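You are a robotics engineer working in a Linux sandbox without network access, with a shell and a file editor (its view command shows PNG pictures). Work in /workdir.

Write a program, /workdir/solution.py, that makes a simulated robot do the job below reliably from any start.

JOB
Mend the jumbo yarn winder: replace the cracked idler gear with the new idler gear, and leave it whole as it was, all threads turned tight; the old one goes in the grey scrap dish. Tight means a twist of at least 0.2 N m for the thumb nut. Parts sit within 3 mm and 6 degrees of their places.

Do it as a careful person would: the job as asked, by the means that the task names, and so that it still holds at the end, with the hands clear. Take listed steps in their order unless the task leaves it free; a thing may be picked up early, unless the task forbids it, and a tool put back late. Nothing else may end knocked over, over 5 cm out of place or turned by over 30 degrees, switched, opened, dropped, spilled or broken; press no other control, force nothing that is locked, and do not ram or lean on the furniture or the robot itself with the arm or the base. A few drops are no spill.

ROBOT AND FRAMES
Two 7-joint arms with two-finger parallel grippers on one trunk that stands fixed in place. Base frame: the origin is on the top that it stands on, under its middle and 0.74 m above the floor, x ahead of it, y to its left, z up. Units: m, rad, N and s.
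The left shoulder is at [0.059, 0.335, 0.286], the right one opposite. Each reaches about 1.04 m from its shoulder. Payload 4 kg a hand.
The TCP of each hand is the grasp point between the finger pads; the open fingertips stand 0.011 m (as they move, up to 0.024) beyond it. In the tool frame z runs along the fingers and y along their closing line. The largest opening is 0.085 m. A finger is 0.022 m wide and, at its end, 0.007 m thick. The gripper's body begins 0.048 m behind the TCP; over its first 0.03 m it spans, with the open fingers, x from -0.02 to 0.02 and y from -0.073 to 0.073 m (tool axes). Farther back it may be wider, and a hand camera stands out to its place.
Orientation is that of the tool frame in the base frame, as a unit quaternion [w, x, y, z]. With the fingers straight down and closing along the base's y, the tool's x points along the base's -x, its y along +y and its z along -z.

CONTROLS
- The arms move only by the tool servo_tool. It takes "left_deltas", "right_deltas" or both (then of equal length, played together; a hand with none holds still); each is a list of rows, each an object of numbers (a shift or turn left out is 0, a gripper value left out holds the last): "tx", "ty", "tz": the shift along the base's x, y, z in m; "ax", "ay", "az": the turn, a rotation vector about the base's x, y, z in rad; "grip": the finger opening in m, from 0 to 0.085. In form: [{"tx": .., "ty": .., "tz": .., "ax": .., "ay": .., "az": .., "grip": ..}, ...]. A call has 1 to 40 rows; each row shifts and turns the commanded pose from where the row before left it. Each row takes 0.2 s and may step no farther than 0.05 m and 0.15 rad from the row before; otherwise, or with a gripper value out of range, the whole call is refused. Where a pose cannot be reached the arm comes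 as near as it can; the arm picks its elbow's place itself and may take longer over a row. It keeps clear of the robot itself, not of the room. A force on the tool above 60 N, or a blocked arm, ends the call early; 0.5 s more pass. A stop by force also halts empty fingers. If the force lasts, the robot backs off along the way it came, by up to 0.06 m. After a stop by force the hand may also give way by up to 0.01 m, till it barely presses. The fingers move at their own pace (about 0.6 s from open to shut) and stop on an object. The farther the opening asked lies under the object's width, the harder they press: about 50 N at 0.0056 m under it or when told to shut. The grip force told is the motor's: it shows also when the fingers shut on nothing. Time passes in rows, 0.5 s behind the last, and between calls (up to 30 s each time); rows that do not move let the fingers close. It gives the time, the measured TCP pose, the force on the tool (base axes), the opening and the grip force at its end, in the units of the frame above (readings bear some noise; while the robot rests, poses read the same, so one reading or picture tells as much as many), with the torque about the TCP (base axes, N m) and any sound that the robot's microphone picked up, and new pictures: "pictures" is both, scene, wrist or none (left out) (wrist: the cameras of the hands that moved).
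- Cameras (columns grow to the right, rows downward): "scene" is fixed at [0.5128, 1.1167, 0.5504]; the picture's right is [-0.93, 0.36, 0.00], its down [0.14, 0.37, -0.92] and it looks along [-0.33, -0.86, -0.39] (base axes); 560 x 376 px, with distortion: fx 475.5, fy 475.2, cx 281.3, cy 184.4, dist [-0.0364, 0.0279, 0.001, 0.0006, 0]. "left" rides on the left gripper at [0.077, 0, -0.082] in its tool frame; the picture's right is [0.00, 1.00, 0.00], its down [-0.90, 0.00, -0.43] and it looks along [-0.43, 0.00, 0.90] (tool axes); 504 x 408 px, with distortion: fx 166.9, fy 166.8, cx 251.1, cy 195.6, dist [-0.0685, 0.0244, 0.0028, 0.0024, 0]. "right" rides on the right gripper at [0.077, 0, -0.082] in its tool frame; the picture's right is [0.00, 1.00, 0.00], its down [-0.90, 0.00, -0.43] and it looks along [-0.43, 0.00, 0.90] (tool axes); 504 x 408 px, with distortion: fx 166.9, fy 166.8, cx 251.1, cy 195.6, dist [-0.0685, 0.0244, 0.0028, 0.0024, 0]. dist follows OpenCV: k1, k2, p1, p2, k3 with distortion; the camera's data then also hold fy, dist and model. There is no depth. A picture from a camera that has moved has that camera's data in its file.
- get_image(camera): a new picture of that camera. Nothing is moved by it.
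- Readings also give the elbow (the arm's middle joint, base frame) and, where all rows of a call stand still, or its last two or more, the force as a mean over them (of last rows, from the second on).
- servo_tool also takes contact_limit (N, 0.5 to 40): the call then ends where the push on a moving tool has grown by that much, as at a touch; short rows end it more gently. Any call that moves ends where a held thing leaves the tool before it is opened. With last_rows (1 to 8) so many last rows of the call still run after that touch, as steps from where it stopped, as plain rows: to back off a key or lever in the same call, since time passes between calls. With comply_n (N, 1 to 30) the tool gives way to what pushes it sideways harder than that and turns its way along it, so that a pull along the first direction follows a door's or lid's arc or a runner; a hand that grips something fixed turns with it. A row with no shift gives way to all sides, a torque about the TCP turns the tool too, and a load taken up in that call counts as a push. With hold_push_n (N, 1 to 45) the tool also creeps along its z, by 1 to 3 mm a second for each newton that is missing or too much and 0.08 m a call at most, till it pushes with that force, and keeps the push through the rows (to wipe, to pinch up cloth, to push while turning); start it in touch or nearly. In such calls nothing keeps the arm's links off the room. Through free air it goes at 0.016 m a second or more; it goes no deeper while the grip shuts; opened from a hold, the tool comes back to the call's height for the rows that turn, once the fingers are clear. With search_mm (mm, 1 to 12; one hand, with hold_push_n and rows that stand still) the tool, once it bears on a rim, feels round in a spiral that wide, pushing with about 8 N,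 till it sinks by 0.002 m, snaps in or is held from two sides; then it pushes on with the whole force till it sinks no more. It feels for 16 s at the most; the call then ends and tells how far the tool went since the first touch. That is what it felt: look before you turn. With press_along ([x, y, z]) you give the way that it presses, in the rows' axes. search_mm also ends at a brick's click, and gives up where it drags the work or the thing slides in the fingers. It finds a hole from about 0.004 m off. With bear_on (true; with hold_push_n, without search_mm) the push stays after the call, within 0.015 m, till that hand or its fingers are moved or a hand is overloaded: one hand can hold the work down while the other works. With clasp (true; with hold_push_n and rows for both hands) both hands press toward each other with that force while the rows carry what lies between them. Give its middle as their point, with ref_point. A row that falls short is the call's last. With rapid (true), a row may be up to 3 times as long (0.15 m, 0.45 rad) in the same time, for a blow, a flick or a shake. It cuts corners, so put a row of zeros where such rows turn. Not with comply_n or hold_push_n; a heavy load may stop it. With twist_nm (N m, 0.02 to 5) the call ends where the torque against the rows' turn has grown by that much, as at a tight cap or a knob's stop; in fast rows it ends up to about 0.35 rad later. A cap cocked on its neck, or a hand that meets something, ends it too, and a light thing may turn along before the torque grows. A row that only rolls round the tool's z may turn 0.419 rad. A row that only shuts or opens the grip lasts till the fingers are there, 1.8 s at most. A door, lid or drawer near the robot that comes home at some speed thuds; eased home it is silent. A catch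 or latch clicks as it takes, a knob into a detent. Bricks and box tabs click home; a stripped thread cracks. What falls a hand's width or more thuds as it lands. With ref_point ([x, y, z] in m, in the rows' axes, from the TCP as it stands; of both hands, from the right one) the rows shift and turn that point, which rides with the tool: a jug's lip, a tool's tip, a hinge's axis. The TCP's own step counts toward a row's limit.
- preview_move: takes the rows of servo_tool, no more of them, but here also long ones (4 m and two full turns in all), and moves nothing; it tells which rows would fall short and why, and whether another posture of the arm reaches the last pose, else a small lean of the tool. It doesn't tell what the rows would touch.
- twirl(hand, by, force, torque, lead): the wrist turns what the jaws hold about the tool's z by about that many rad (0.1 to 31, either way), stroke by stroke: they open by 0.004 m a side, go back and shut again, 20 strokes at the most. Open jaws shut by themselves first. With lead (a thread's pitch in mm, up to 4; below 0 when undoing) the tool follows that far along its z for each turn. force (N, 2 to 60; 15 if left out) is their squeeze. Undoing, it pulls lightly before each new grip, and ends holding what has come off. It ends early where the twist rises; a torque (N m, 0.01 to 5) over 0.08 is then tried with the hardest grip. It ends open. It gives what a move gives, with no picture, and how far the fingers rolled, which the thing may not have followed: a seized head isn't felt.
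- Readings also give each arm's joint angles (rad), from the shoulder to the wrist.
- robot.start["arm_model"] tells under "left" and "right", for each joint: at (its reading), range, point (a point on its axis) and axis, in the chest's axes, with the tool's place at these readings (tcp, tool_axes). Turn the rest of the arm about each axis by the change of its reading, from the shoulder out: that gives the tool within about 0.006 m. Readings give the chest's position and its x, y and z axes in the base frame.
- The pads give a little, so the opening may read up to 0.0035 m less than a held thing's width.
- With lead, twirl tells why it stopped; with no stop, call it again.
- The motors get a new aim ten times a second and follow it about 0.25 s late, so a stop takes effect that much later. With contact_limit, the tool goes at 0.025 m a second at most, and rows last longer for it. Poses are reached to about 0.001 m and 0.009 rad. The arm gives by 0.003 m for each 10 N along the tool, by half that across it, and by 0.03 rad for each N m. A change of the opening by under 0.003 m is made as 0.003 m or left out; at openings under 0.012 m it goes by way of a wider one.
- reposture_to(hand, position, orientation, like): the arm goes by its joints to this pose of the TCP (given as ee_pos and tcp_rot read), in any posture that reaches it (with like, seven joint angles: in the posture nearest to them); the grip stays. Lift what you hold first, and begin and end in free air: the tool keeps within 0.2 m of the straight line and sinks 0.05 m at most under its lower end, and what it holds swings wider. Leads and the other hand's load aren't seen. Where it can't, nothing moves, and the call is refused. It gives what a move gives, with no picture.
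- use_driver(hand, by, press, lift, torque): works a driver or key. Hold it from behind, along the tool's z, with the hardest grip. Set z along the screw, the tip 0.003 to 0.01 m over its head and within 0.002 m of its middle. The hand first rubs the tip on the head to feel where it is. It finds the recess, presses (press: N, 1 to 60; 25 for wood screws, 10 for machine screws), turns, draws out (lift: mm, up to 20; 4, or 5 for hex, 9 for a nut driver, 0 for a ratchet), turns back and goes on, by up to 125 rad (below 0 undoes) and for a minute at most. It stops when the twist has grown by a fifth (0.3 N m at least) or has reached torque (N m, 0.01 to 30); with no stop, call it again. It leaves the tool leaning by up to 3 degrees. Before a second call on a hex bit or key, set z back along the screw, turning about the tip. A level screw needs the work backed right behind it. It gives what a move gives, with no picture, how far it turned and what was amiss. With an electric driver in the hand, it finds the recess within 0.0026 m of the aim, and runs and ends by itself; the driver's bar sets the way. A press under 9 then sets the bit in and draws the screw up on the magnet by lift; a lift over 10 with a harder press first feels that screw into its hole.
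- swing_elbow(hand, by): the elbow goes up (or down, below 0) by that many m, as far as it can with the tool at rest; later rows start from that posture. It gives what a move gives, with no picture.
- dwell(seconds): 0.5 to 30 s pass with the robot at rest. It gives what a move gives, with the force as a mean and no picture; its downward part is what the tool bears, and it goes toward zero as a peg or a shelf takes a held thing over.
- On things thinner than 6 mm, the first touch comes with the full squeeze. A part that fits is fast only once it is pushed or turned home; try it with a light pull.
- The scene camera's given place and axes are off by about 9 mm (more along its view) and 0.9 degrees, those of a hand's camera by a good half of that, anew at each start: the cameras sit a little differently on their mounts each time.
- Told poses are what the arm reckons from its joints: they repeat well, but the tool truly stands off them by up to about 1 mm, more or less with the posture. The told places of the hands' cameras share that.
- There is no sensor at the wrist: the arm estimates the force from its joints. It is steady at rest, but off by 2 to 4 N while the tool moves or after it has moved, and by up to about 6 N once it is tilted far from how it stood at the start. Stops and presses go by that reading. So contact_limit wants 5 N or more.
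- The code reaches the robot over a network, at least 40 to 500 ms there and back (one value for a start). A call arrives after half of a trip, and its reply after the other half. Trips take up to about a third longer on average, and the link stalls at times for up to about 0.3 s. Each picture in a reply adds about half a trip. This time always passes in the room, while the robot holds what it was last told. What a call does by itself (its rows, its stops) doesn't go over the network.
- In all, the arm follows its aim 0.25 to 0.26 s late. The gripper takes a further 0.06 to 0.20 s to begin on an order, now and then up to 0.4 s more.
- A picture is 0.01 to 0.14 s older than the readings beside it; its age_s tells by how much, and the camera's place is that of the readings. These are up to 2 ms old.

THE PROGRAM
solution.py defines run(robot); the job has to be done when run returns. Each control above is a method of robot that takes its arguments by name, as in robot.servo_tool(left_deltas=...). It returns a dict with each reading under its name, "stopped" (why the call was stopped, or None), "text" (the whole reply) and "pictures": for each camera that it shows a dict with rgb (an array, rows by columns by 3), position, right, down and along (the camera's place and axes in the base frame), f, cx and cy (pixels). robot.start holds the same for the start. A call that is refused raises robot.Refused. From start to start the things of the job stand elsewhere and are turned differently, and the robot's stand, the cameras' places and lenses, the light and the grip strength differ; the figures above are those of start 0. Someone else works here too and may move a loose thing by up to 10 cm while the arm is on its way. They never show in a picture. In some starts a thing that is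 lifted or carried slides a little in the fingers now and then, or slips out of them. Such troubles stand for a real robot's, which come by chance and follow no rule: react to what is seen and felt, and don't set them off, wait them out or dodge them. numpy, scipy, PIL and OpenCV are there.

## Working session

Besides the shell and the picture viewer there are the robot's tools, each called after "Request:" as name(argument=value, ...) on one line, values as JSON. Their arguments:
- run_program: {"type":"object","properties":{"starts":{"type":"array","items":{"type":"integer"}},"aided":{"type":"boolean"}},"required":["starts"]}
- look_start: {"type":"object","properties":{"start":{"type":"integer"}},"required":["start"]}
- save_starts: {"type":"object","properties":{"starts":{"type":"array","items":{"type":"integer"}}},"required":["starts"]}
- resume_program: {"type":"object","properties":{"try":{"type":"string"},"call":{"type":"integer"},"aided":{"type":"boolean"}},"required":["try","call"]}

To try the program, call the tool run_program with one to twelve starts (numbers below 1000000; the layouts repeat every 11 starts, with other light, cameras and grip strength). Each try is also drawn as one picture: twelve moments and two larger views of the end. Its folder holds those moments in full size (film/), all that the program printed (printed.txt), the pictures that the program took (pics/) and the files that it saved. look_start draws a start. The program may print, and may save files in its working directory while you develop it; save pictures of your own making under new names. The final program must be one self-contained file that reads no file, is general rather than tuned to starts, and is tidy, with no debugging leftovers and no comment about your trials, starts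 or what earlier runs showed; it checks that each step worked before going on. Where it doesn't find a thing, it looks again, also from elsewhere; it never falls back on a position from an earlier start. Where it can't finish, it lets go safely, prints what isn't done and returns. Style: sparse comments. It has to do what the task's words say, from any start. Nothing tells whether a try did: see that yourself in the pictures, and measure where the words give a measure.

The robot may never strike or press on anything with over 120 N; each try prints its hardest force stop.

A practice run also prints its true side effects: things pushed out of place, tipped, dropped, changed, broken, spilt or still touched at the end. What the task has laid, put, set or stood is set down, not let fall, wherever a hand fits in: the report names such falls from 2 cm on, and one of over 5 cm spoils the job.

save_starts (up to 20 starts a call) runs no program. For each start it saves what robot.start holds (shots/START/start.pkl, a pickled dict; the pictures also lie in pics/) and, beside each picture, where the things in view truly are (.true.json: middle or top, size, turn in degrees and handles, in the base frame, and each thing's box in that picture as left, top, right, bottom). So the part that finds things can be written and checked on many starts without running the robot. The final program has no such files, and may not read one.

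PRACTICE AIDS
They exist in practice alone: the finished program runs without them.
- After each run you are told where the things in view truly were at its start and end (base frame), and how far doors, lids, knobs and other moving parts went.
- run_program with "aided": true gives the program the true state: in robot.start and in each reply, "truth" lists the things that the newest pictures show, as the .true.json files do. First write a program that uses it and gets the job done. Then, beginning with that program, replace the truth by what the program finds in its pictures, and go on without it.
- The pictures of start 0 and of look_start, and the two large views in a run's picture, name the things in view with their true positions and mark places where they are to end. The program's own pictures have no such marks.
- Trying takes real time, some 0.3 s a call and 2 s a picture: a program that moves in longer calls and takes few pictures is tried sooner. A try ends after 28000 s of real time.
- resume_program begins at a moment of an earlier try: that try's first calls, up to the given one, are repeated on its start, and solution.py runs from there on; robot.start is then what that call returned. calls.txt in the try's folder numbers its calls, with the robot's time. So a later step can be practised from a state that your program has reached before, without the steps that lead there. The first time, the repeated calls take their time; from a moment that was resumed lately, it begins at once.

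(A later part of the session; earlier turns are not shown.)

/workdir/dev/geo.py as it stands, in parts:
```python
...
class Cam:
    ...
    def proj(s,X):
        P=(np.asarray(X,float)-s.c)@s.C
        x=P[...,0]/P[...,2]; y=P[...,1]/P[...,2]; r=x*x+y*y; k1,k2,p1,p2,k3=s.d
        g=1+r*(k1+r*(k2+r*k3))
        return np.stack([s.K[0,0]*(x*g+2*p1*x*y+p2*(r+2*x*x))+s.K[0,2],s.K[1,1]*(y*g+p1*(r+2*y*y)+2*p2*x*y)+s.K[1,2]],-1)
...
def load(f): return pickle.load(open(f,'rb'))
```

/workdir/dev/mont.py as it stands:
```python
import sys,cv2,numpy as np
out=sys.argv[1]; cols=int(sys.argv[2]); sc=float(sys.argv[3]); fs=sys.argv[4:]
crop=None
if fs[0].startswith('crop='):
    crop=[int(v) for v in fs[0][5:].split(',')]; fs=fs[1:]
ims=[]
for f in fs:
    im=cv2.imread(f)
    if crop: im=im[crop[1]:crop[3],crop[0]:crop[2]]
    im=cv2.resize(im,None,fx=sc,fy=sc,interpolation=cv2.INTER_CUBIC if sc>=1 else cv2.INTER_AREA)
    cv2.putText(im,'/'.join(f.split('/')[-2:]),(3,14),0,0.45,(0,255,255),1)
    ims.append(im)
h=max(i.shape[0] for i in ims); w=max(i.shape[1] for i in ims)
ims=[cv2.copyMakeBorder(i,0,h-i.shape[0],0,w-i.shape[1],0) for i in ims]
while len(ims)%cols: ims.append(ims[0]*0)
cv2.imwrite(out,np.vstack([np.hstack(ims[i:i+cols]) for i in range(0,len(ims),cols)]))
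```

```bash
cd /workdir; cat > /tmp/col.py <<'E'
import sys,pickle,json,numpy as np,cv2
sys.path.insert(0,'dev'); from geo import *
S={k:[] for k in 'table wood white green dish bridge head floor'.split()}
tiles=[]
for s in range(51):
    d=pickle.load(open(f'shots/{s}/start.pkl','rb'))
    T={}
    for c in ('scene','left','right'):
        for t in json.load(open(f'shots/{s}/pics/000_{c}.true.json'))['things']:
            if 'centre' in t: T[t['name']]=t
    cw=np.array(T['crank wheel']['centre']); a=np.radians(T['crank wheel']['yaw']); u=np.array([np.cos(a),np.sin(a),0]); v=np.cross([0,0,1],u)
    I=cw+0.0866*u; I[2]=0
    best=None
    for c in ('left','right'):
        cam=Cam(d['pictures'][c]); uv=cam.proj(I)
        e=np.linalg.norm(cam.c[:2]-I[:2])
        if best is None or e<best[0]: best=(e,cam)
    cam=best[1]; im=cv2.GaussianBlur(cam.rgb.astype(np.float32),(0,0),0.8)
    def at(P):
        uv=cam.proj(np.array(P)).round().astype(int).reshape(-1,2); ok=(uv>=0).all(1)&(uv[:,0]<504)&(uv[:,1]<408)
        return np.median(im[uv[ok,1],uv[ok,0]],0) if ok.any() else np.full(3,np.nan)
    Z=np.array([0,0,1.])
    S['table'].append(at([I+x*u+y*v for x in(-.1,0,.05) for y in (-.1,.11)]))
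    S['wood'].append(at([I+x*u+y*v+.018*Z for x,y in((-.16,.04),(-.16,-.04),(.14,0),(.14,-.04),(.13,.03))]))
    S['white'].append(at([I+x*u+y*v+.035*Z for x,y in((-.086,.035),(-.086,-.035),(-.055,0))]))
    S['green'].append(at([T['idler gear']['centre']+np.array([x,y,0]) for x,y in((.012,0),(-.012,0),(0,.012),(0,-.012))]))
    S['dish'].append(at([T['grey scrap dish']['centre']+np.array([x,y,-.008]) for x,y in((.012,0),(-.012,0),(0,.012),(0,-.012))]))
    S['bridge'].append(at([I+y*v+.06*Z-0.003*u for y in(-.02,.02)]))
    S['head'].append(at([I+.066*u+.16*Z]))
    S['floor'].append(at([[1,0.3,-.74],[1.1,0,-.74]]))
    uv=cam.proj(I-0.12*u).round().astype(int); pad=cv2.copyMakeBorder(cam.rgb,200,200,200,200,0)
    tiles.append(pad[uv[1]+200-70:uv[1]+200+70,uv[0]+200-110:uv[0]+200+110,::-1])
pl=np.full((700,700,3),255,np.uint8)
cols=dict(table=(0,160,0),wood=(0,160,255),white=(200,200,0),green=(0,255,0),dish=(90,90,90),bridge=(0,0,120),head=(255,0,255),floor=(0,0,255))
for k,L in S.items():
    L=np.array(L); l=np.log(L+4); ch=np.c_[l[:,0]-l[:,1],l[:,2]-l[:,1]]
    t=np.log(np.array(S['table'])+4); rel=ch-np.c_[t[:,0]-t[:,1],t[:,2]-t[:,1]]
    print(k,np.nanmedian(L,0).round(),'chroma',np.nanmedian(ch,0).round(2),np.nanstd(ch,0).round(2),'rel',np.nanmedian(rel,0).round(2),np.nanstd(rel,0).round(2),'lum',np.nanpercentile(l[:,1]-t[:,1],[5,50,95]).round(2))
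    for c in ch:
        if np.isfinite(c).all(): cv2.circle(pl,(int(350+c[0]*300),int(150-c[1]*400)),3,cols[k],-1)
cv2.imwrite('/tmp/pl.png',pl)
tiles=tiles[:49]
cv2.imwrite('/tmp/m.png',np.vstack([np.hstack(tiles[i:i+7]) for i in range(0,49,7)]))
print(d['pictures']['left']['right'],d['pictures']['left']['position'],d['left_ee_pos'])
E
python3 /tmp/col.py
```

```text
Traceback (most recent call last):
  File "/tmp/col.py", line 27, in <module>
    S['dish'].append(at([T['grey scrap dish']['centre']+np.array([x,y,-.008]) for x,y in((.012,0),(-.012,0),(0,.012),(0,-.012))]))
                         ~^^^^^^^^^^^^^^^^^^^
KeyError: 'grey scrap dish'
```

View /tmp/m.png

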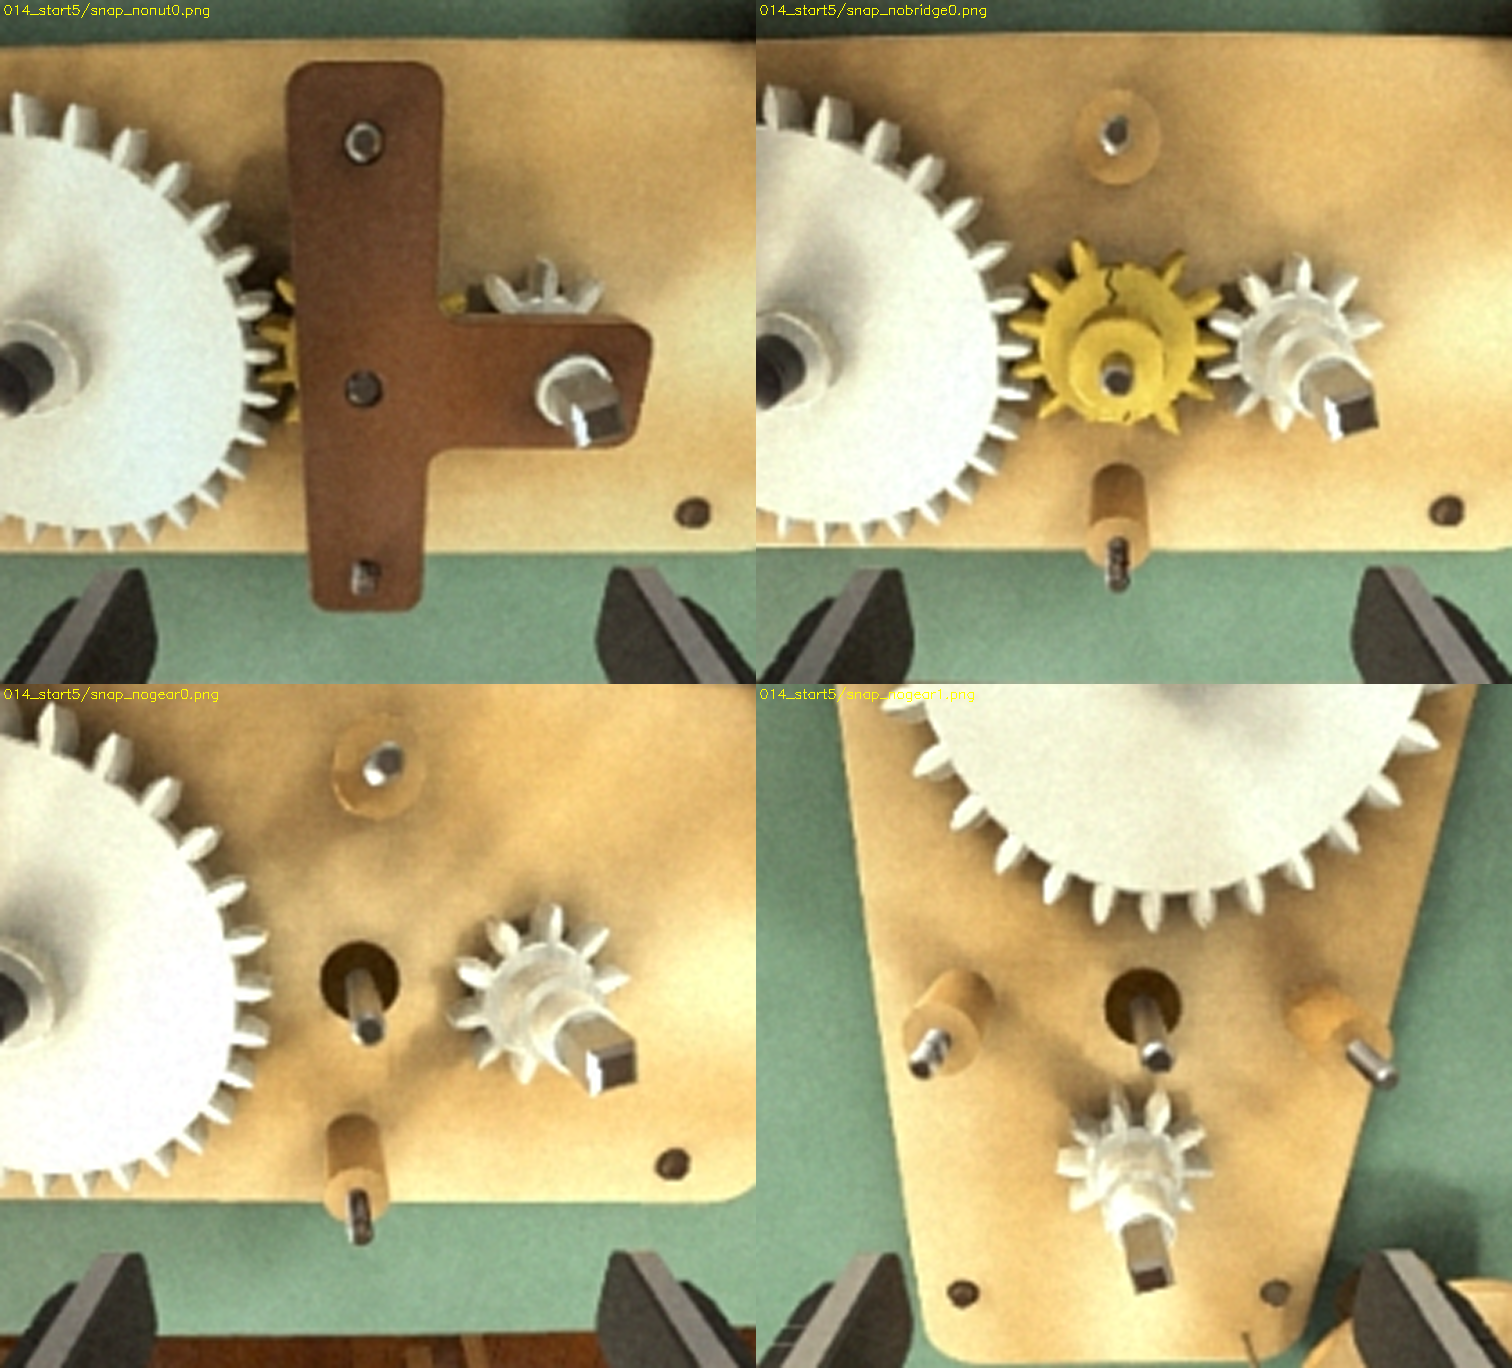

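View /tmp/pl.png

```text
The path /tmp/pl.png does not exist. Please provide a valid path.
```

```bash
cd /workdir; cat > dev/truth.py <<'E'
import json,numpy as np
def seen(s):
    T={}
    for c in ('scene','left','right'):
        for t in json.load(open(f'/workdir/shots/{s}/pics/000_{c}.true.json'))['things']:
            if 'centre' in t: T[t['name']]=t
    return T
def truth(s):
    T={}
    for k in range(s%11,51,11): T.update(seen(k))
    T.update(seen(s)); return T
def winder(T):
    cw=np.array(T['crank wheel']['centre']); a=np.radians(T['crank wheel']['yaw']); u=np.array([np.cos(a),np.sin(a),0])
    I=cw+0.0866*u; I[2]=0; return I,a
E
python3 - <<'E'
import re
s=open('/tmp/col.py').read()
s=s.replace("    cw=np.array(T","    from truth import truth; miss=set(truth(s))-set(T); T=truth(s)\n    if miss&{'grey scrap dish','idler gear','crank wheel'}: print(s,miss)\n    cw=np.array(T")
open('/tmp/col.py','w').write(s)
E
python3 /tmp/col.py
```

```text
0 {'folded orange t-shirt', 'grey scrap dish'}Traceback (most recent call last):
  File "/tmp/col.py", line 29, in <module>
    S['dish'].append(at([T['grey scrap dish']['centre']+np.array([x,y,-.008]) for x,y in((.012,0),(-.012,0),(0,.012),(0,-.012))]))
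                         ~^^^^^^^^^^^^^^^^^^^
KeyError: 'grey scrap dish'
```

View /tmp/m.png

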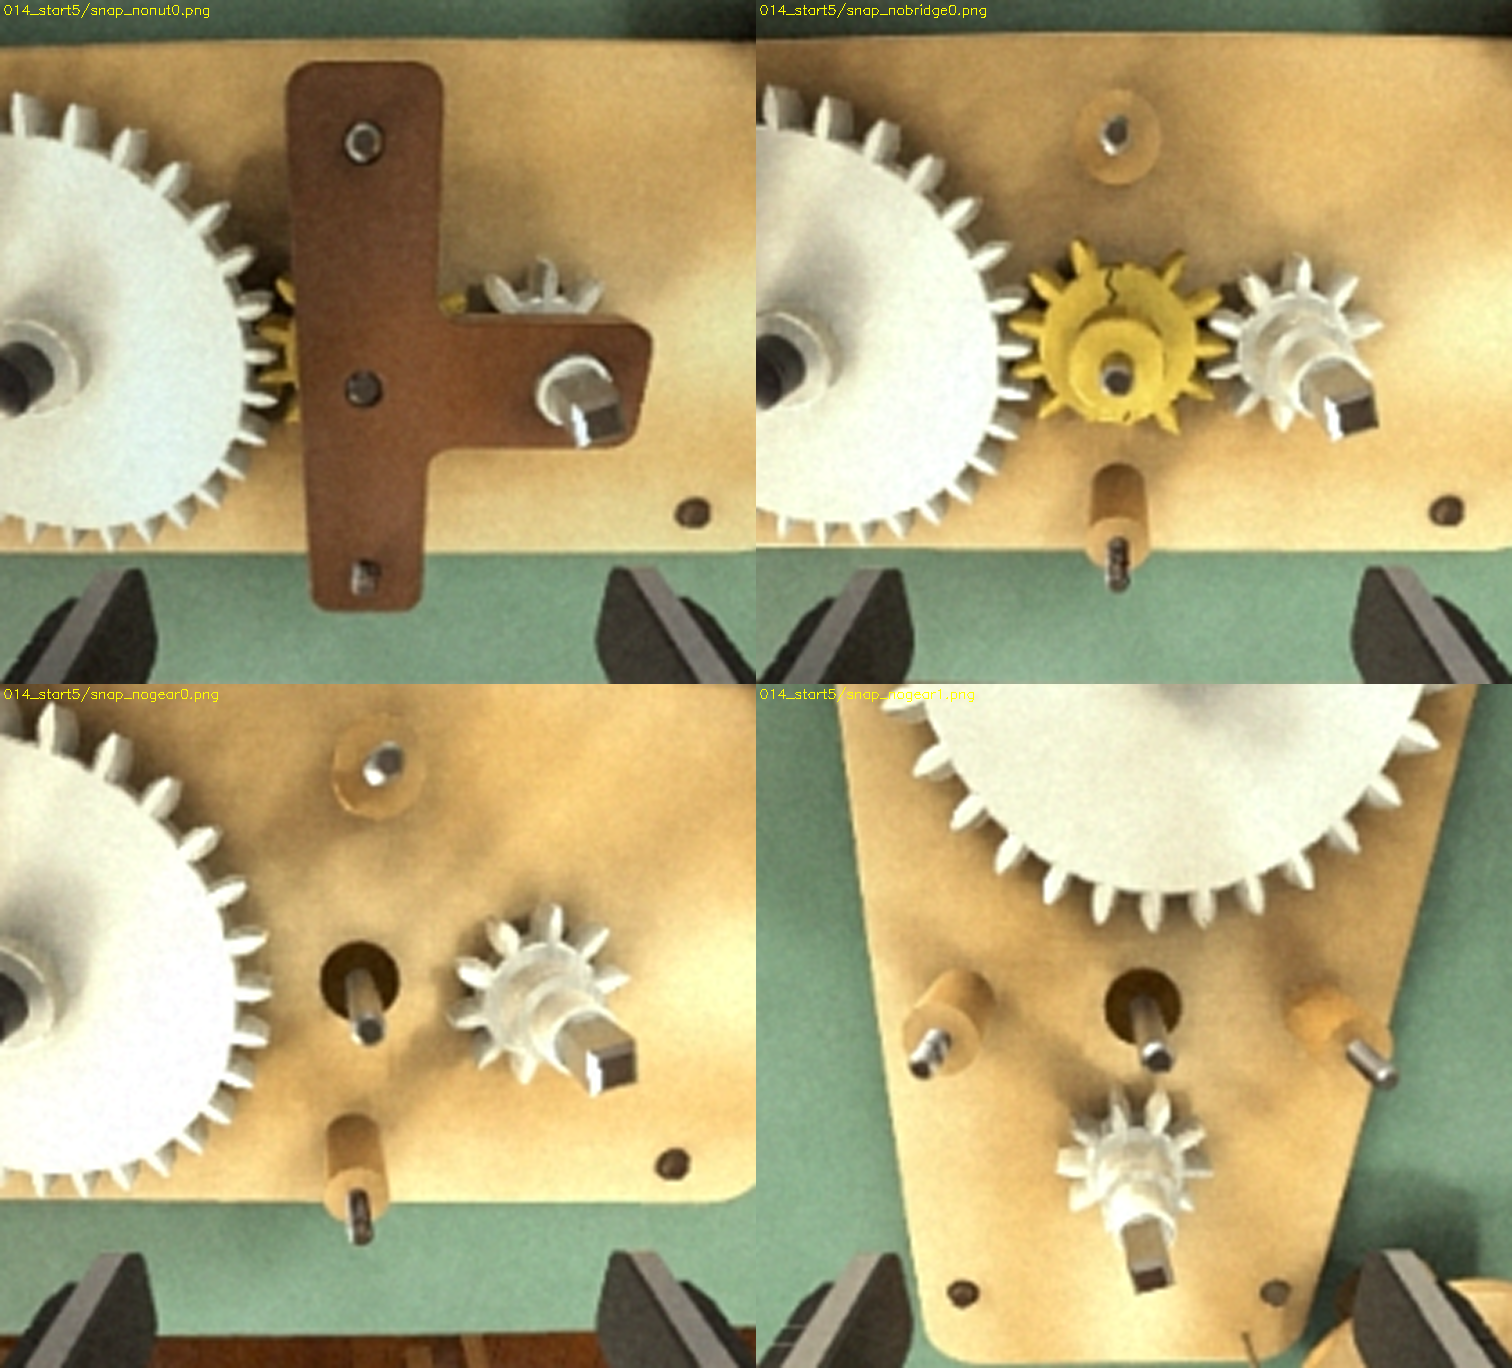

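View /tmp/pl.png

```text
The path /tmp/pl.png does not exist. Please provide a valid path.
```

```bash
cd /workdir; sed -i "s/            if 'centre' in t: T\[t\['name'\]\]=t/            if 'centre' in t: T[t['name']]=t\n            elif t['name']=='grey scrap dish': T.setdefault(t['name'],dict(t,centre=t['top'][:2]+[0.011]))/" dev/truth.py; sed -i "s/miss=set(truth(s))-set(T)/from truth import seen; miss=set(truth(s))-set(seen(s))/" /tmp/col.py; python3 /tmp/col.py
```

```text
table [115. 131.  97.] chroma [-0.12 -0.28] [0.05 0.04] rel [0. 0.] [0. 0.] lum [0. 0. 0.]
wood [220. 172. 102.] chroma [ 0.24 -0.46] [0.05 0.05] rel [ 0.35 -0.18] [0.05 0.04] lum [0.11 0.24 0.39]
white [245. 232. 198.] chroma [ 0.04 -0.15] [0.04 0.07] rel [0.16 0.14] [0.04 0.05] lum [0.39 0.53 0.64]
green [ 68. 112.  65.] chroma [-0.47 -0.51] [0.1  0.07] rel [-0.35 -0.22] [0.08 0.07] lum [-0.37 -0.17  0.07]
dish [141. 128. 122.] chroma [ 0.07 -0.06] [0.03 0.03] rel [0.19 0.23] [0.03 0.02] lum [-0.17 -0.03  0.13]
bridge [126.  90.  55.] chroma [ 0.33 -0.47] [0.11 0.06] rel [ 0.43 -0.19] [0.11 0.06] lum [-1.08 -0.32  0.19]
head [225. 181. 113.] chroma [ 0.21 -0.45] [0.09 0.12] rel [ 0.34 -0.16] [0.08 0.11] lum [0.07 0.31 0.51]
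floor [103.  63.  43.] chroma [ 0.35 -0.42] [0.33 0.42] rel [ 0.5  -0.13] [0.33 0.42] lum [-1.34 -0.7   0.2 ]
[-0.0058  1.     -0.0018] [0.0917 0.6627 0.4848] [0.1682, 0.6622, 0.4033]
```

View /tmp/m.png

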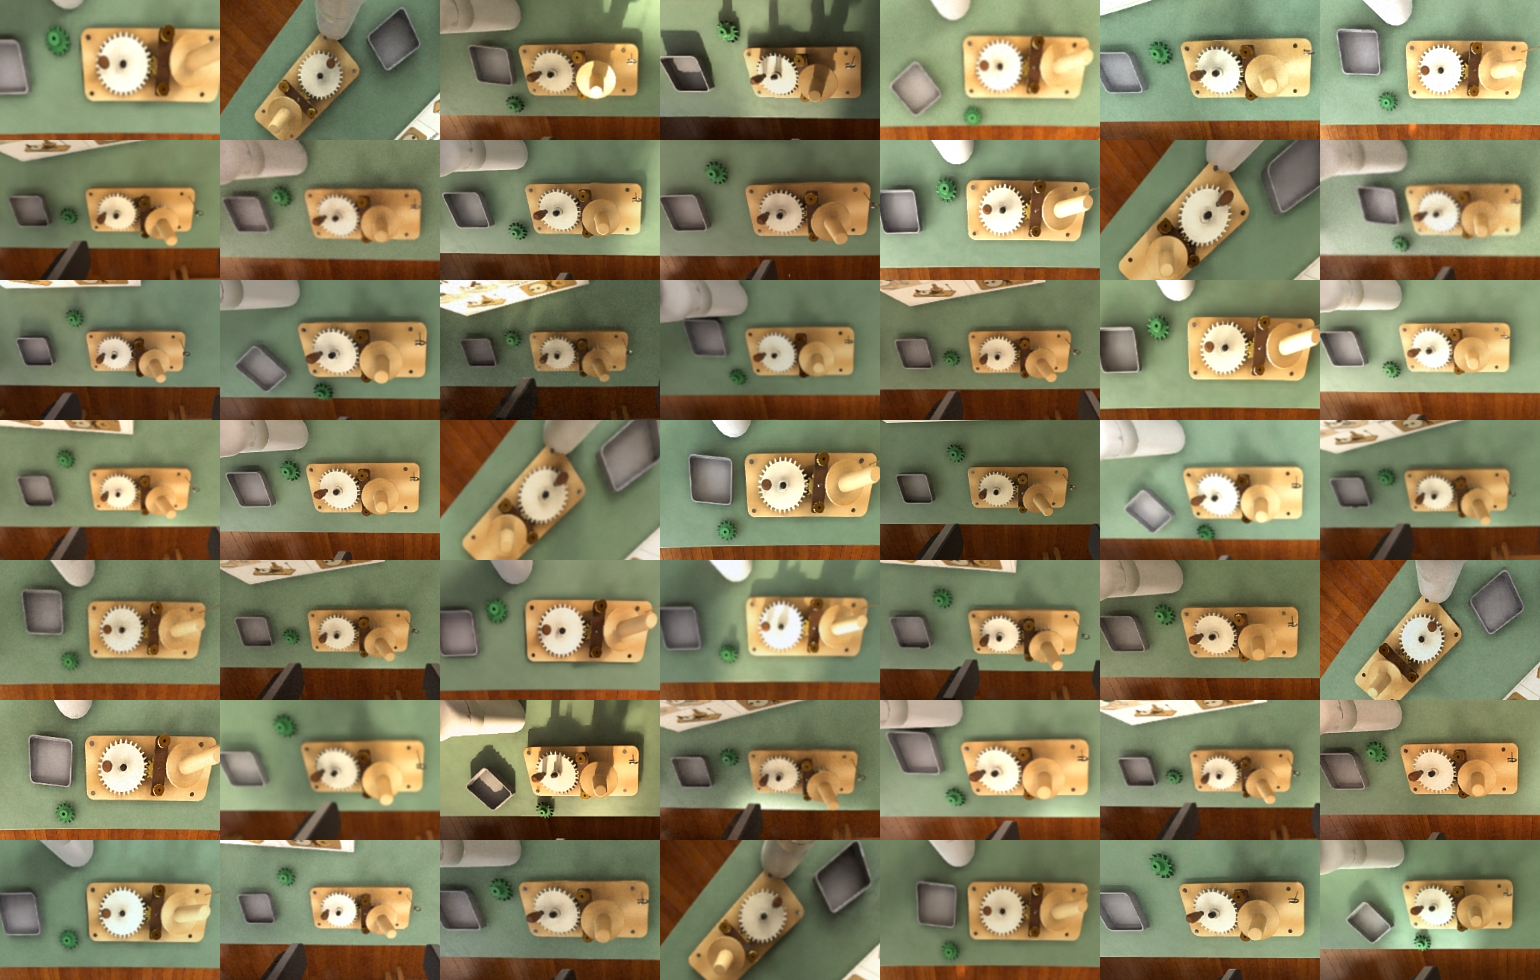

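View /tmp/pl.png

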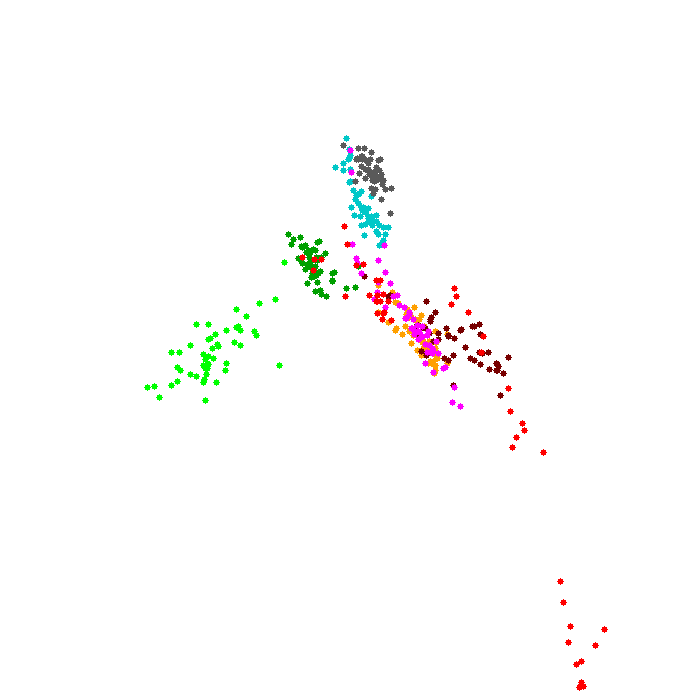

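```bash
cd /workdir; python3 dev/mont.py /tmp/m.png 4 1.5 crop=126,90,378,340 runs/005_start5/snap_{h0,h1,h2,h5,r0,r1,r2}.png runs/006_start5/snap_{r4,s0,s1}.png runs/004_start5/snap_r{0,1}.png
```

```text
(no output)
```

View /tmp/m.png

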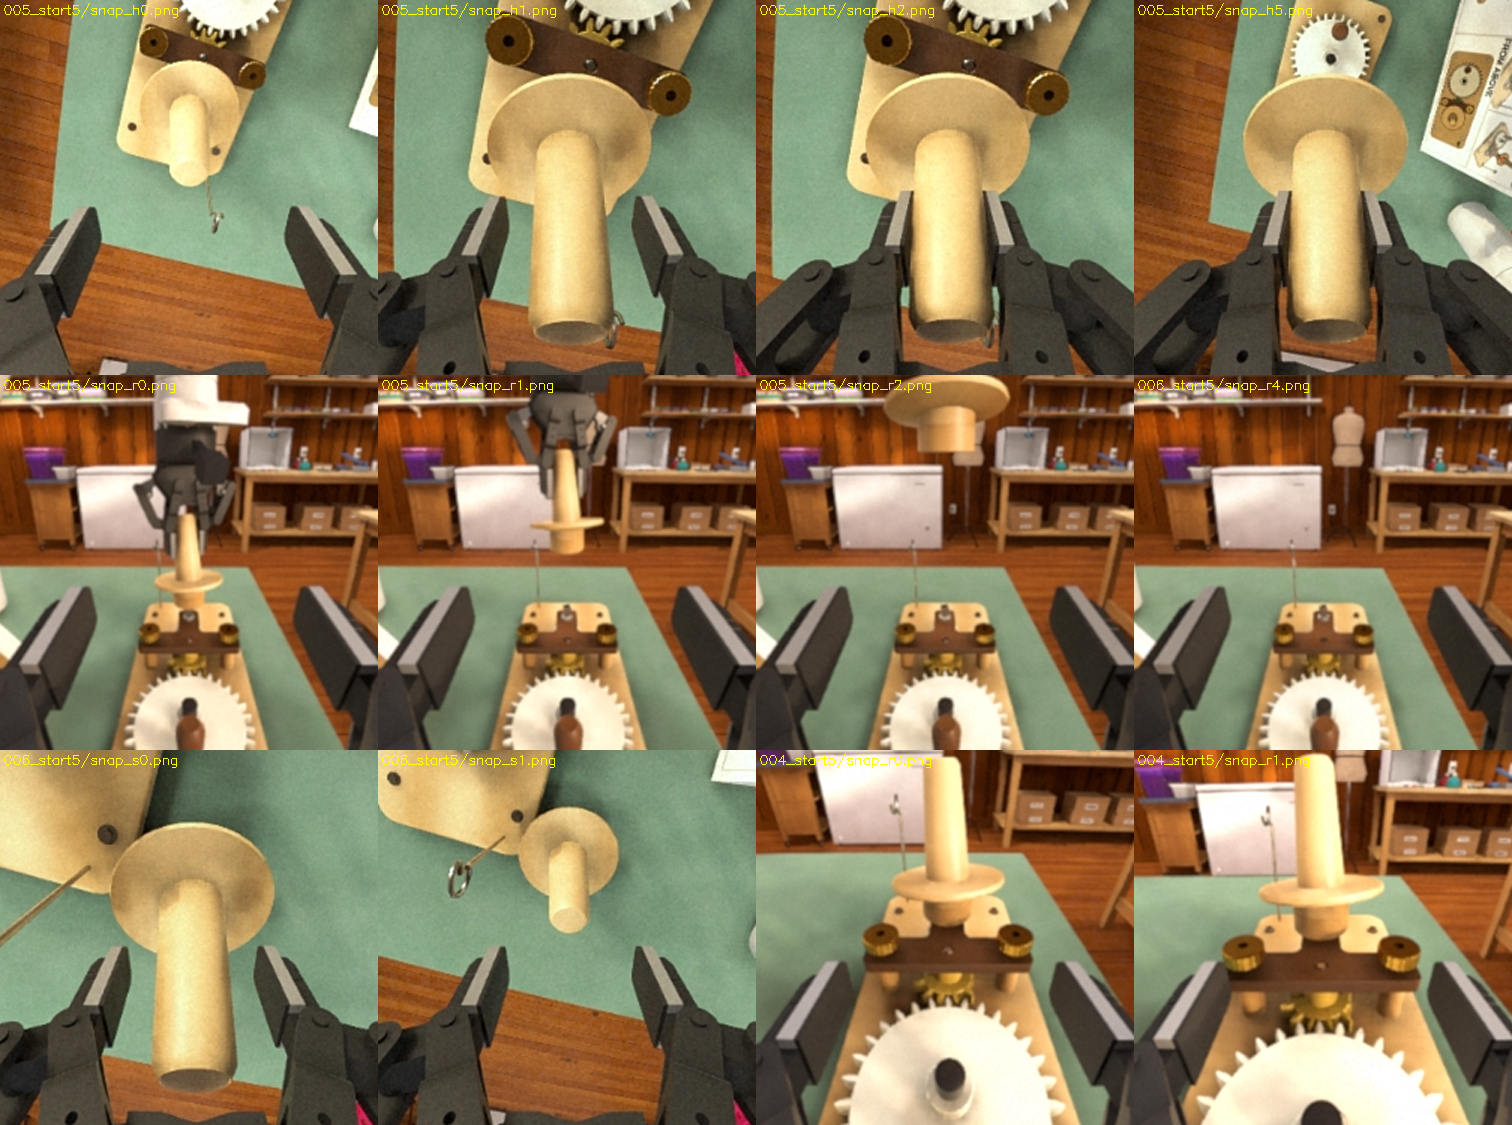

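```bash
mkdir -p /workdir/src; cd /workdir; cat > src/a_geom.py <<'E'
"""Replace the cracked idler gear of the jumbo yarn winder."""
import cv2
import numpy as np
from scipy.spatial import ConvexHull
from scipy.spatial.transform import Rotation

UP = np.array([0.0, 0.0, 1.0])


class Failed(Exception):
    pass


# ---------------------------------------------------------------- poses

def pose(shift=(0, 0, 0), turn=(0, 0, 0)):
    T = np.eye(4)
    T[:3, :3] = Rotation.from_rotvec(turn).as_matrix()
    T[:3, 3] = shift
    return T


def flat(x=0.0, y=0.0, z=0.0, yaw=0.0):
    return pose((x, y, z), (0, 0, yaw))


def apply(T, points):
    return np.asarray(points, float) @ T[:3, :3].T + T[:3, 3]


def rotvec(T):
    return Rotation.from_matrix(T[:3, :3]).as_rotvec()


def yaw_of(T):
    return np.arctan2(T[1, 0], T[0, 0])


def tilt_of(T):
    return np.arccos(np.clip(T[2, 2], -1, 1))


def wrap(angle, period=2 * np.pi):
    return (angle + period / 2) % period - period / 2


def heading(angle):
    return np.array([np.cos(angle), np.sin(angle), 0.0])


def unit(v):
    return v / np.maximum(np.linalg.norm(v, axis=-1, keepdims=True), 1e-12)


inv, norm = np.linalg.inv, np.linalg.norm


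# ---------------------------------------------------------------- shapes

def drum(radius, z0, z1, x=0.0, y=0.0, top=None, sides=24):
    a = np.arange(sides) * 2 * np.pi / sides
    return np.array([(x + r * np.cos(t), y + r * np.sin(t), z)
                     for r, z in ((radius, z0), (top or radius, z1)) for t in a])


def slab(x0, x1, y0, y1, z0, z1, corner=0.0):
    return np.vstack([drum(corner, z0, z1, x, y, sides=16)
                      for x in (x0 + corner, x1 - corner) for y in (y0 + corner, y1 - corner)])


def cog(count, root, tip, z0, z1, paint, flank=(0.0018, 0.0018, 0.0005)):
    edge = zip((root - 0.001, (root + tip) / 2, tip), flank)
    tooth = np.array([(r, s * w, z) for r, w in edge for s in (-1, 1) for z in (z0, z1)])
    teeth = [apply(flat(yaw=2 * np.pi * k / count), tooth) for k in range(count)]
    return [(solid, paint) for solid in teeth + [drum(root, z0, z1, sides=2 * count)]]


class Shape:
    """A rigid thing as a union of convex, painted solids."""

    def __init__(self, solids):
        self.solids = solids
        self.paints = np.array([paint for _, paint in solids])
        self.corners = np.vstack([points for points, _ in solids])
        planes, ends, sides, owner = [], [], [], []
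        for k, (points, _) in enumerate(solids):
            hull = ConvexHull(points)
            planes.append(np.unique(hull.equations.round(7), axis=0))
            for j in range(3):
                other = hull.neighbors[:, j]
                sharp = (other > np.arange(len(other))) & (norm(hull.equations - hull.equations[other], axis=1) > 1e-6)
                ends.append(points[np.delete(hull.simplices, j, 1)][sharp])
                sides.append(np.stack([hull.equations, hull.equations[other]], 1)[sharp])
                owner += [k] * sharp.sum()
        self.first = np.cumsum([0] + [len(p) for p in planes[:-1]])
        self.planes, self.ends, self.sides = np.vstack(planes), np.vstack(ends), np.vstack(sides)
        self.owner = np.array(owner)

    def crossings(self, eye, points, margin):
        """Per ray and solid: whether it is hit, and the share of the way to the point at which it is entered."""
        height = self.planes @ np.r_[eye, 1] - margin
        rate = (points - eye) @ self.planes[:, :3].T
        share = -height / np.where(np.abs(rate) < 1e-12, 1e-12, rate)
        enter = np.maximum.reduceat(np.where(rate < -1e-12, share, 0), self.first, 1)
        leave = np.minimum.reduceat(np.where(rate < -1e-12, np.inf, share), self.first, 1)
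        return enter < leave, enter

    def silhouette(self, eye, spacing):
        """Points on the rims of the solids as seen from eye, with their outward ways and solids."""
        facing = self.sides @ np.r_[eye, 1] > 0
        rim = np.flatnonzero(facing[:, 0] != facing[:, 1])
        a, b = self.ends[rim, 0], self.ends[rim, 1]
        out = np.cross(unit(a - eye), b - a)
        run = np.r_[0, np.cumsum(norm(out, axis=1))]
        at = np.arange(spacing / 2, run[-1], spacing)
        k = np.searchsorted(run, at) - 1
        out = unit(out) * np.sign((out * self.sides[rim, :, :3].sum(1)).sum(1))[:, None]
        share = (at - run[k]) / (run[k + 1] - run[k])
        return a[k] + share[:, None] * (b - a)[k], out[k], self.owner[rim[k]]


class Thing:
    def __init__(self, name, shape, T=None):
        self.name, self.shape, self.T = name, shape, T
E
cat > src/c_vision.py <<'E'


# ---------------------------------------------------------------- pictures

def sample(image, uv, how=cv2.INTER_LINEAR):
    uv = np.asarray(uv, np.float32)
    rows = uv.reshape(-1, uv.shape[-2], 2)
    return cv2.remap(image, rows, None, how).reshape(uv.shape[:-1] + image.shape[2:])


class View:
    """A picture with its camera; mount is the shared correction of where that camera sits."""

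    def __init__(self, picture, mount, blockers=()):
        axes = np.stack([picture['right'], picture['down'], picture['along']], 1)
        self.told = pose(picture['position'], Rotation.from_matrix(axes).as_rotvec())
        self.mount, self.blockers = mount, list(blockers)
        self.focal = np.array([picture['f'], picture['fy']])
        self.centre = np.array([picture['cx'], picture['cy']])
        self.dist = picture['dist']
        rgb = cv2.GaussianBlur(picture['rgb'].astype(np.float32), (0, 0), 0.7)
        self.size = np.array(rgb.shape[1::-1])
        r, g, b = cv2.split(rgb)
        light = (r + g + b) / 3
        bands = cv2.merge([light, 2 * (r - g), 1.5 * (b - g)])
        level = cv2.GaussianBlur(light, (0, 0), 3)[..., None] + 40
        self.slopes = [cv2.Scharr(bands, -1, dx, 1 - dx) / 32 / level for dx in (1, 0)]
        log = np.log(rgb + 4)
        tone = np.dstack([log[..., 0] - log[..., 1], log[..., 2] - log[..., 1], log[..., 1]])
        green = (np.abs(tone[..., :2] - PAINTS['table'][0][:2]) < 0.13).all(-1)
        if green.sum() > 1000:
            tone += np.float32(PAINTS['table'][0] - np.median(tone[green], 0))
        odds = {name: np.exp(-0.5 * (((tone - mean) / spread) ** 2).sum(-1)) / np.sqrt(np.prod(spread))
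                for name, (mean, spread) in PAINTS.items()}
        total = sum(odds.values()) + 0.1
        self.paint = {name: np.float32(o / total) for name, o in odds.items()}

    def camera(self, nudge=np.zeros(6)):
        return self.told @ pose(*np.split(self.mount + nudge, 2))

    def project(self, points, camera=None):
        p = apply(inv(self.camera() if camera is None else camera), points)
        x, y = np.moveaxis(np.clip(p[..., :2] / np.maximum(p[..., 2:], 1e-3), -9, 9), -1, 0)
        k1, k2, p1, p2, k3 = self.dist
        r = x * x + y * y
        gain = 1 + r * (k1 + r * (k2 + r * k3))
        return np.stack([x * gain + 2 * p1 * x * y + p2 * (r + 2 * x * x),
                         y * gain + p1 * (r + 2 * y * y) + 2 * p2 * x * y], -1) * self.focal + self.centre

    def sees(self, points, others=(), margin=0.001):
        eye, uv = self.camera()[:3, 3], self.project(points)
        clear = ((uv > 4) & (uv < self.size - 5)).all(-1)
        for thing in self.blockers + list(others):
            back = inv(thing.T)
            hit, enter = thing.shape.crossings(apply(back, eye), apply(back, points[clear]), margin)
            clear[clear] = ~(hit & (enter < 1)).any(1)
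        return clear

    def outline(self, shape, T, others=(), spacing=2.5):
        """The rim points of a shape that should show as edges: points (its frame), normals (picture), paints."""
        eye = self.camera()[:3, 3]
        pixel = norm(T[:3, 3] - eye) / self.focal[0]
        points, out, owner = shape.silhouette(apply(inv(T), eye), spacing * pixel)
        world, paints = apply(T, points), shape.paints[owner]
        keep = self.sees(world) & (paints != 'steel')
        for other, place in [(shape, T)] + [(t.shape, t.T) for t in others]:
            back, k = inv(place), np.flatnonzero(keep)
            hit, enter = other.crossings(apply(back, eye), apply(back, world[k]), 0.0008)
            if place is T:
                hit[np.arange(len(k)), owner[k]] = False
            hides = (1 - enter) * norm(world[k] - eye, axis=1)[:, None] > 0.002
            keep[k] = ~(hit & (hides | (other.paints == paints[k, None]))).any(1)
        points, out, world = points[keep], out[keep] @ T[:3, :3].T, world[keep]
        uv = self.project(world)
        along = unit(self.project(world + 1e-4 * np.cross(out, unit(world - eye))) - uv)
        normal = along[:, ::-1] * (1, -1)
        normal *= np.sign(((self.project(world + 1e-4 * out) - uv) * normal).sum(1))[:, None]
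        return points, normal, paints[keep]

    def edges(self, uv, normal, paints, gap=2.0):
        """At uv (..., n, 2): the slope across each rim, and how far its paint lies inside and not outside."""
        slope = sum(sample(s, uv, cv2.INTER_CUBIC) * normal[:, k, None] for k, s in enumerate(self.slopes))
        step = np.zeros(uv.shape[:-1])
        for name in set(paints):
            k = paints == name
            inside, outside = (sample(self.paint[name], uv[..., k, :] + s * normal[k]) for s in (-gap, gap))
            step[..., k] = inside - outside
        return norm(slope, axis=-1), step

    def match(self, shape, T, others, reach):
        points, normal, paints = self.outline(shape, T, others)
        if len(points) < 5:
            return None
        uv = self.project(apply(T, points))
        offsets = np.arange(-reach - 0.5, reach + 0.6, 0.5)
        slope, step = self.edges(uv + offsets[:, None, None] * normal, normal, paints)
        peak = (slope[1:-1] >= slope[:-2]) & (slope[1:-1] > slope[2:])
        worth = (slope / (slope + 0.04) * (0.3 + 0.7 * np.maximum(step, 0)))[1:-1] * peak
        best = (worth * np.exp(-0.5 * (offsets[1:-1, None] / reach) ** 2)).argmax(0)
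        k = np.arange(len(points))
        a, b, c = (slope[best + j, k] for j in range(3))
        offset = offsets[best + 1] + 0.25 * np.clip((a - c) / np.minimum(a - 2 * b + c, -1e-9), -1, 1)
        return points, uv + offset[:, None] * normal, normal, worth[best, k]


def fit(thing, views, slack, others=(), reaches=(4, 3, 2, 1.5), frame=np.eye(4), calibrate=False):
    """Move a thing (and the camera's mount) till its rims lie on the pictures' edges; gives the share that do.

    slack holds how far it is expected to be off, along and about the axes of frame (given in the thing's own)."""
    start, change = thing.T @ frame, np.zeros(6)
    slack = np.maximum(np.r_[slack, MOUNT_SLACK if calibrate else np.zeros(6)], 1e-9)
    free = np.flatnonzero(slack > 1e-8)
    mount = views[0].mount

    def place(x):
        return start @ pose(x[:3], x[3:6]) @ inv(frame)

    def misses(x):
        return np.concatenate([((view.project(apply(place(x), m[0]), view.camera(x[6:])) - m[1]) * m[2]).sum(1)
                               for view, m in found])

    for reach in reaches:
        found = [(view, m) for view in views for m in [view.match(thing.shape, thing.T, others, reach)] if m]
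        if not found:
            return 0.0
        worth, x = np.concatenate([m[3] for _, m in found]), np.r_[change, np.zeros(6)]
        slopes = np.stack([(misses(x + 1e-5 * np.eye(12)[k]) - misses(x)) / 1e-5 for k in free], 1)
        for scale in (1.0, 0.6, 0.4, 0.3):
            miss = misses(x)
            weight = worth / (1 + (miss / (scale * reach)) ** 2) ** 2
            prior = (x + np.r_[np.zeros(6), mount])[free] / slack[free] ** 2
            x[free] -= np.linalg.solve(slopes.T * weight @ slopes + np.diag(slack[free] ** -2),
                                       slopes.T @ (weight * miss) + prior)
        share = np.mean(np.minimum(worth / 0.4, 1) * (np.abs(misses(x)) < 1))
        change, thing.T = x[:6], place(x)
        mount += x[6:]
    return share
E
cat > dev/models0.py <<'E'
MOUNT_SLACK=np.array([.004]*3+[.008]*3)
PAINTS={k:(np.float32(m),np.float32(s)) for k,(m,s) in dict(
 table=((-.12,-.28,4.9),(.05,.055,.6)),
 green=((-.65,-.55,4.6),(.22,.2,.6)),
 white=((.03,-.12,5.4),(.04,.08,.3)),
 grey=((.07,-.06,4.8),(.045,.05,.4)),
 wood=((.24,-.5,5.15),(.08,.15,.35)),
 brown=((.45,-.35,4.25),(.14,.12,.4)),
 brass=((.35,-1.1,4.3),(.18,.35,.5)),
 yellow=((.15,-1.1,5.0),(.08,.3,.4)),
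 dark=((.1,-.12,3.9),(.1,.12,.45)),
).items()}
G=dict(bu0=-.181,bu1=.16,bv=.075,bz=.018,bc=.012,su0=-.166,su1=.108,sv=.0585,sr=.005,sz=.020,
 cu=-.0866,croot=.055,ctip=.0635,gz=.035,capr=.008,capz=.059,kx=.042,
 pu=.0466,proot=.015,ptip=.0235,iroot=.021,itip=.0295,f0=.0018,f1=.0018,f2=.0005,
 stud=.05,rx0=-.015,rx1=.015,ry=.064,rs=.015,re=.064,rc=.005,rz=.06,nr=.0135,nz0=.006,nz1=.016,wr=.01,
 hl=.21,hz=.024,hx=0.,hpr=.047,hpt=.005,hr0=.018,hr1=.012,hlen=.095,hhub=.02,
 spin=np.radians(18),cyaw=0.,iyaw=0.,ds=.055,dz=.022,dc=.01)
def shapes(G):
    g=type('G',(),G); fl=(g.f0,g.f1,g.f2); S={}
    S['base']=[(slab(g.bu0,g.bu1,-g.bv,g.bv,0,g.bz,g.bc),'wood')]+[(drum(g.sr,g.bz,g.sz,u,v,sides=12),'dark') for u in (g.su0,g.su1) for v in (-g.sv,g.sv)]\
      +[(drum(.009,g.bz,.05,0,v),'wood') for v in(-g.stud,g.stud)]+[(drum(.003,.05,.068,0,v,sides=8),'steel') for v in(-g.stud,g.stud)]+[(drum(g.wr,g.bz,.0205),'dark'),(drum(.004,.02,.059,sides=8),'steel')]
    S['crank']=cog(30,g.croot,g.ctip,.021,g.gz,'white',fl)+[(drum(g.capr,.044,g.capz),'dark'),(drum(.013,.035,.087,-g.kx),'steel')]
    S['spindle']=cog(10,g.proot,g.ptip,.021,g.gz,'white',fl)+[(drum(.011,.035,.049),'white'),(drum(.008,.049,.063),'steel'),(slab(-.005,.005,-.005,.005,.063,.079),'steel')]
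    gear=lambda p:cog(13,g.iroot,g.itip,0,g.gz-.021,p,fl)+[(drum(.012,.01,.028),p)]
    S['old']=gear('yellow'); S['new']=gear('green')
    S['bridge']=[(slab(g.rx0,g.rx1,-g.ry,g.ry,0,g.rz-.05,g.rc),'brown'),(slab(0,g.re,-g.rs,g.rs,0,g.rz-.05,g.rc),'brown')]
    S['nut']=[(drum(g.nr,g.nz0,g.nz1),'brass'),(drum(.008,0,g.nz0),'brass')]
    L=pose((g.hx,0,g.hz),(0,g.hl,0))
    S['head']=[(drum(g.hhub,0,.022),'wood'),(apply(L,drum(g.hpr,0,g.hpt,sides=40)),'wood'),(apply(L,drum(g.hr0,g.hpt,g.hlen,top=g.hr1)),'wood')]
    seat=dict(base=flat(),crank=flat(g.cu,yaw=g.cyaw),spindle=flat(g.pu,yaw=g.spin),old=flat(z=.021,yaw=g.iyaw),bridge=flat(z=.05),nut0=flat(0,-g.stud,.06),nut1=flat(0,g.stud,.06),head=flat(g.pu,0,.063,g.spin))
    return S,seat
def whole(G,names):
    S,seat=shapes(G)
    return Shape([(apply(seat[n],p),c) for n in names for p,c in S[n.rstrip('01')]])
def gripper(w):
    tip=np.interp(w,(.018,.04,.06,.085),(.0244,.0226,.0191,.0109)); h=w/2
    f=[np.vstack([slab(-.012,.012,h,h+.009,tip-.001,tip+.001),slab(-.013,.013,h,h+.022,tip-.04,tip-.018)]),
       np.vstack([slab(-.02,.02,h-.003,h+.026,tip-.045,tip-.034),slab(-.022,.022,.012,.075,-.09,-.055)])]
    return Shape([(p*(1,s,1),'dark') for p in f for s in(1,-1)]+[(slab(-.038,.038,-.045,.045,-.12,-.048,.02),'dark')])
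E
cat > dev/vz.py <<'E'
import pickle,sys
for f in ('src/a_geom.py','dev/models0.py','src/c_vision.py'): exec(open('/workdir/'+f).read())
def loadv(f,mount):
    d=pickle.load(open('/workdir/runs/'+f+'.pkl','rb')); T=np.eye(4); T[:3,:3]=d['R']; T[:3,3]=d['p']
    v=View(d['pic'],mount,[Thing('g',gripper(d['w']),T)]); v.rgb=d['pic']['rgb']; v.tool=T; v.name=f; v.truth=d['truth']; return v
def overlay(v,things,others=(),sc=3,crop=None,hand=True):
    im=cv2.resize(v.rgb[:,:,::-1],None,fx=sc,fy=sc,interpolation=cv2.INTER_CUBIC)
    def dot(uv,c):
        for p in uv:
            if np.abs(p).max()<2000: cv2.circle(im,tuple(np.round(((p+.5)*sc-.5)*16).astype(int).tolist()),16,c,-1,cv2.LINE_AA,4)
    for t in things:
        P,n,_=v.outline(t.shape,t.T,[o for o in list(things)+list(others) if o is not t]); dot(v.project(apply(t.T,P)),(255,0,255))
    for b in v.blockers if hand else []:
        P,_,_=b.shape.silhouette(apply(inv(b.T),v.camera()[:3,3]),.002); dot(v.project(apply(b.T,P)),(255,255,0))
    if crop: im=im[crop[1]*sc:crop[3]*sc,crop[0]*sc:crop[2]*sc]
    return im
def grid(ims,cols,out='/tmp/m.png'):
    h=max(i.shape[0] for i in ims); w=max(i.shape[1] for i in ims)
    ims=[cv2.copyMakeBorder(i,0,h-i.shape[0],0,w-i.shape[1],0) for i in ims]
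    while len(ims)%cols: ims.append(ims[0]*0)
    cv2.imwrite(out,np.vstack([np.hstack(ims[i:i+cols]) for i in range(0,len(ims),cols)]))
E
cat > /tmp/t1.py <<'E'
exec(open('/workdir/dev/vz.py').read())
import time
mount=np.zeros(6)
V=[loadv('014_start5/snap_nonut%d'%i,mount) for i in range(4)]
W=Thing('w',whole(G,['base','crank','spindle','old','bridge']),flat(.47,.1865,0,np.pi/2))
t=time.time()
for r in [(14,12,10,8),(6,4,3),(2,1.5,1.5)]:
    print(fit(W,V,[.01,.01,0,0,0,.03],reaches=r,calibrate=True),W.T[:3,3],yaw_of(W.T),mount.round(4),time.time()-t)
np.save('/tmp/mount5.npy',mount)
grid([overlay(v,[W],sc=2,crop=(50,0,450,330)) for v in V],2)
E
python3 /tmp/t1.py
```

```text
0.7088724049006151 [0.47042277 0.18658249 0.        ] 1.5767609073919617 [-0.002  -0.0003  0.0028 -0.0111 -0.0045 -0.001 ] 0.32210350036621094
0.7579477940931453 [0.47042344 0.1866756  0.        ] 1.5774425606333682 [-0.002  -0.0001  0.0029 -0.0096 -0.0042 -0.0012] 0.5144646167755127
0.7572228037065105 [0.47044187 0.1867109  0.        ] 1.577691136147027 [-0.0022  0.0001  0.0029 -0.0087 -0.0035 -0.0011] 0.7042136192321777
```

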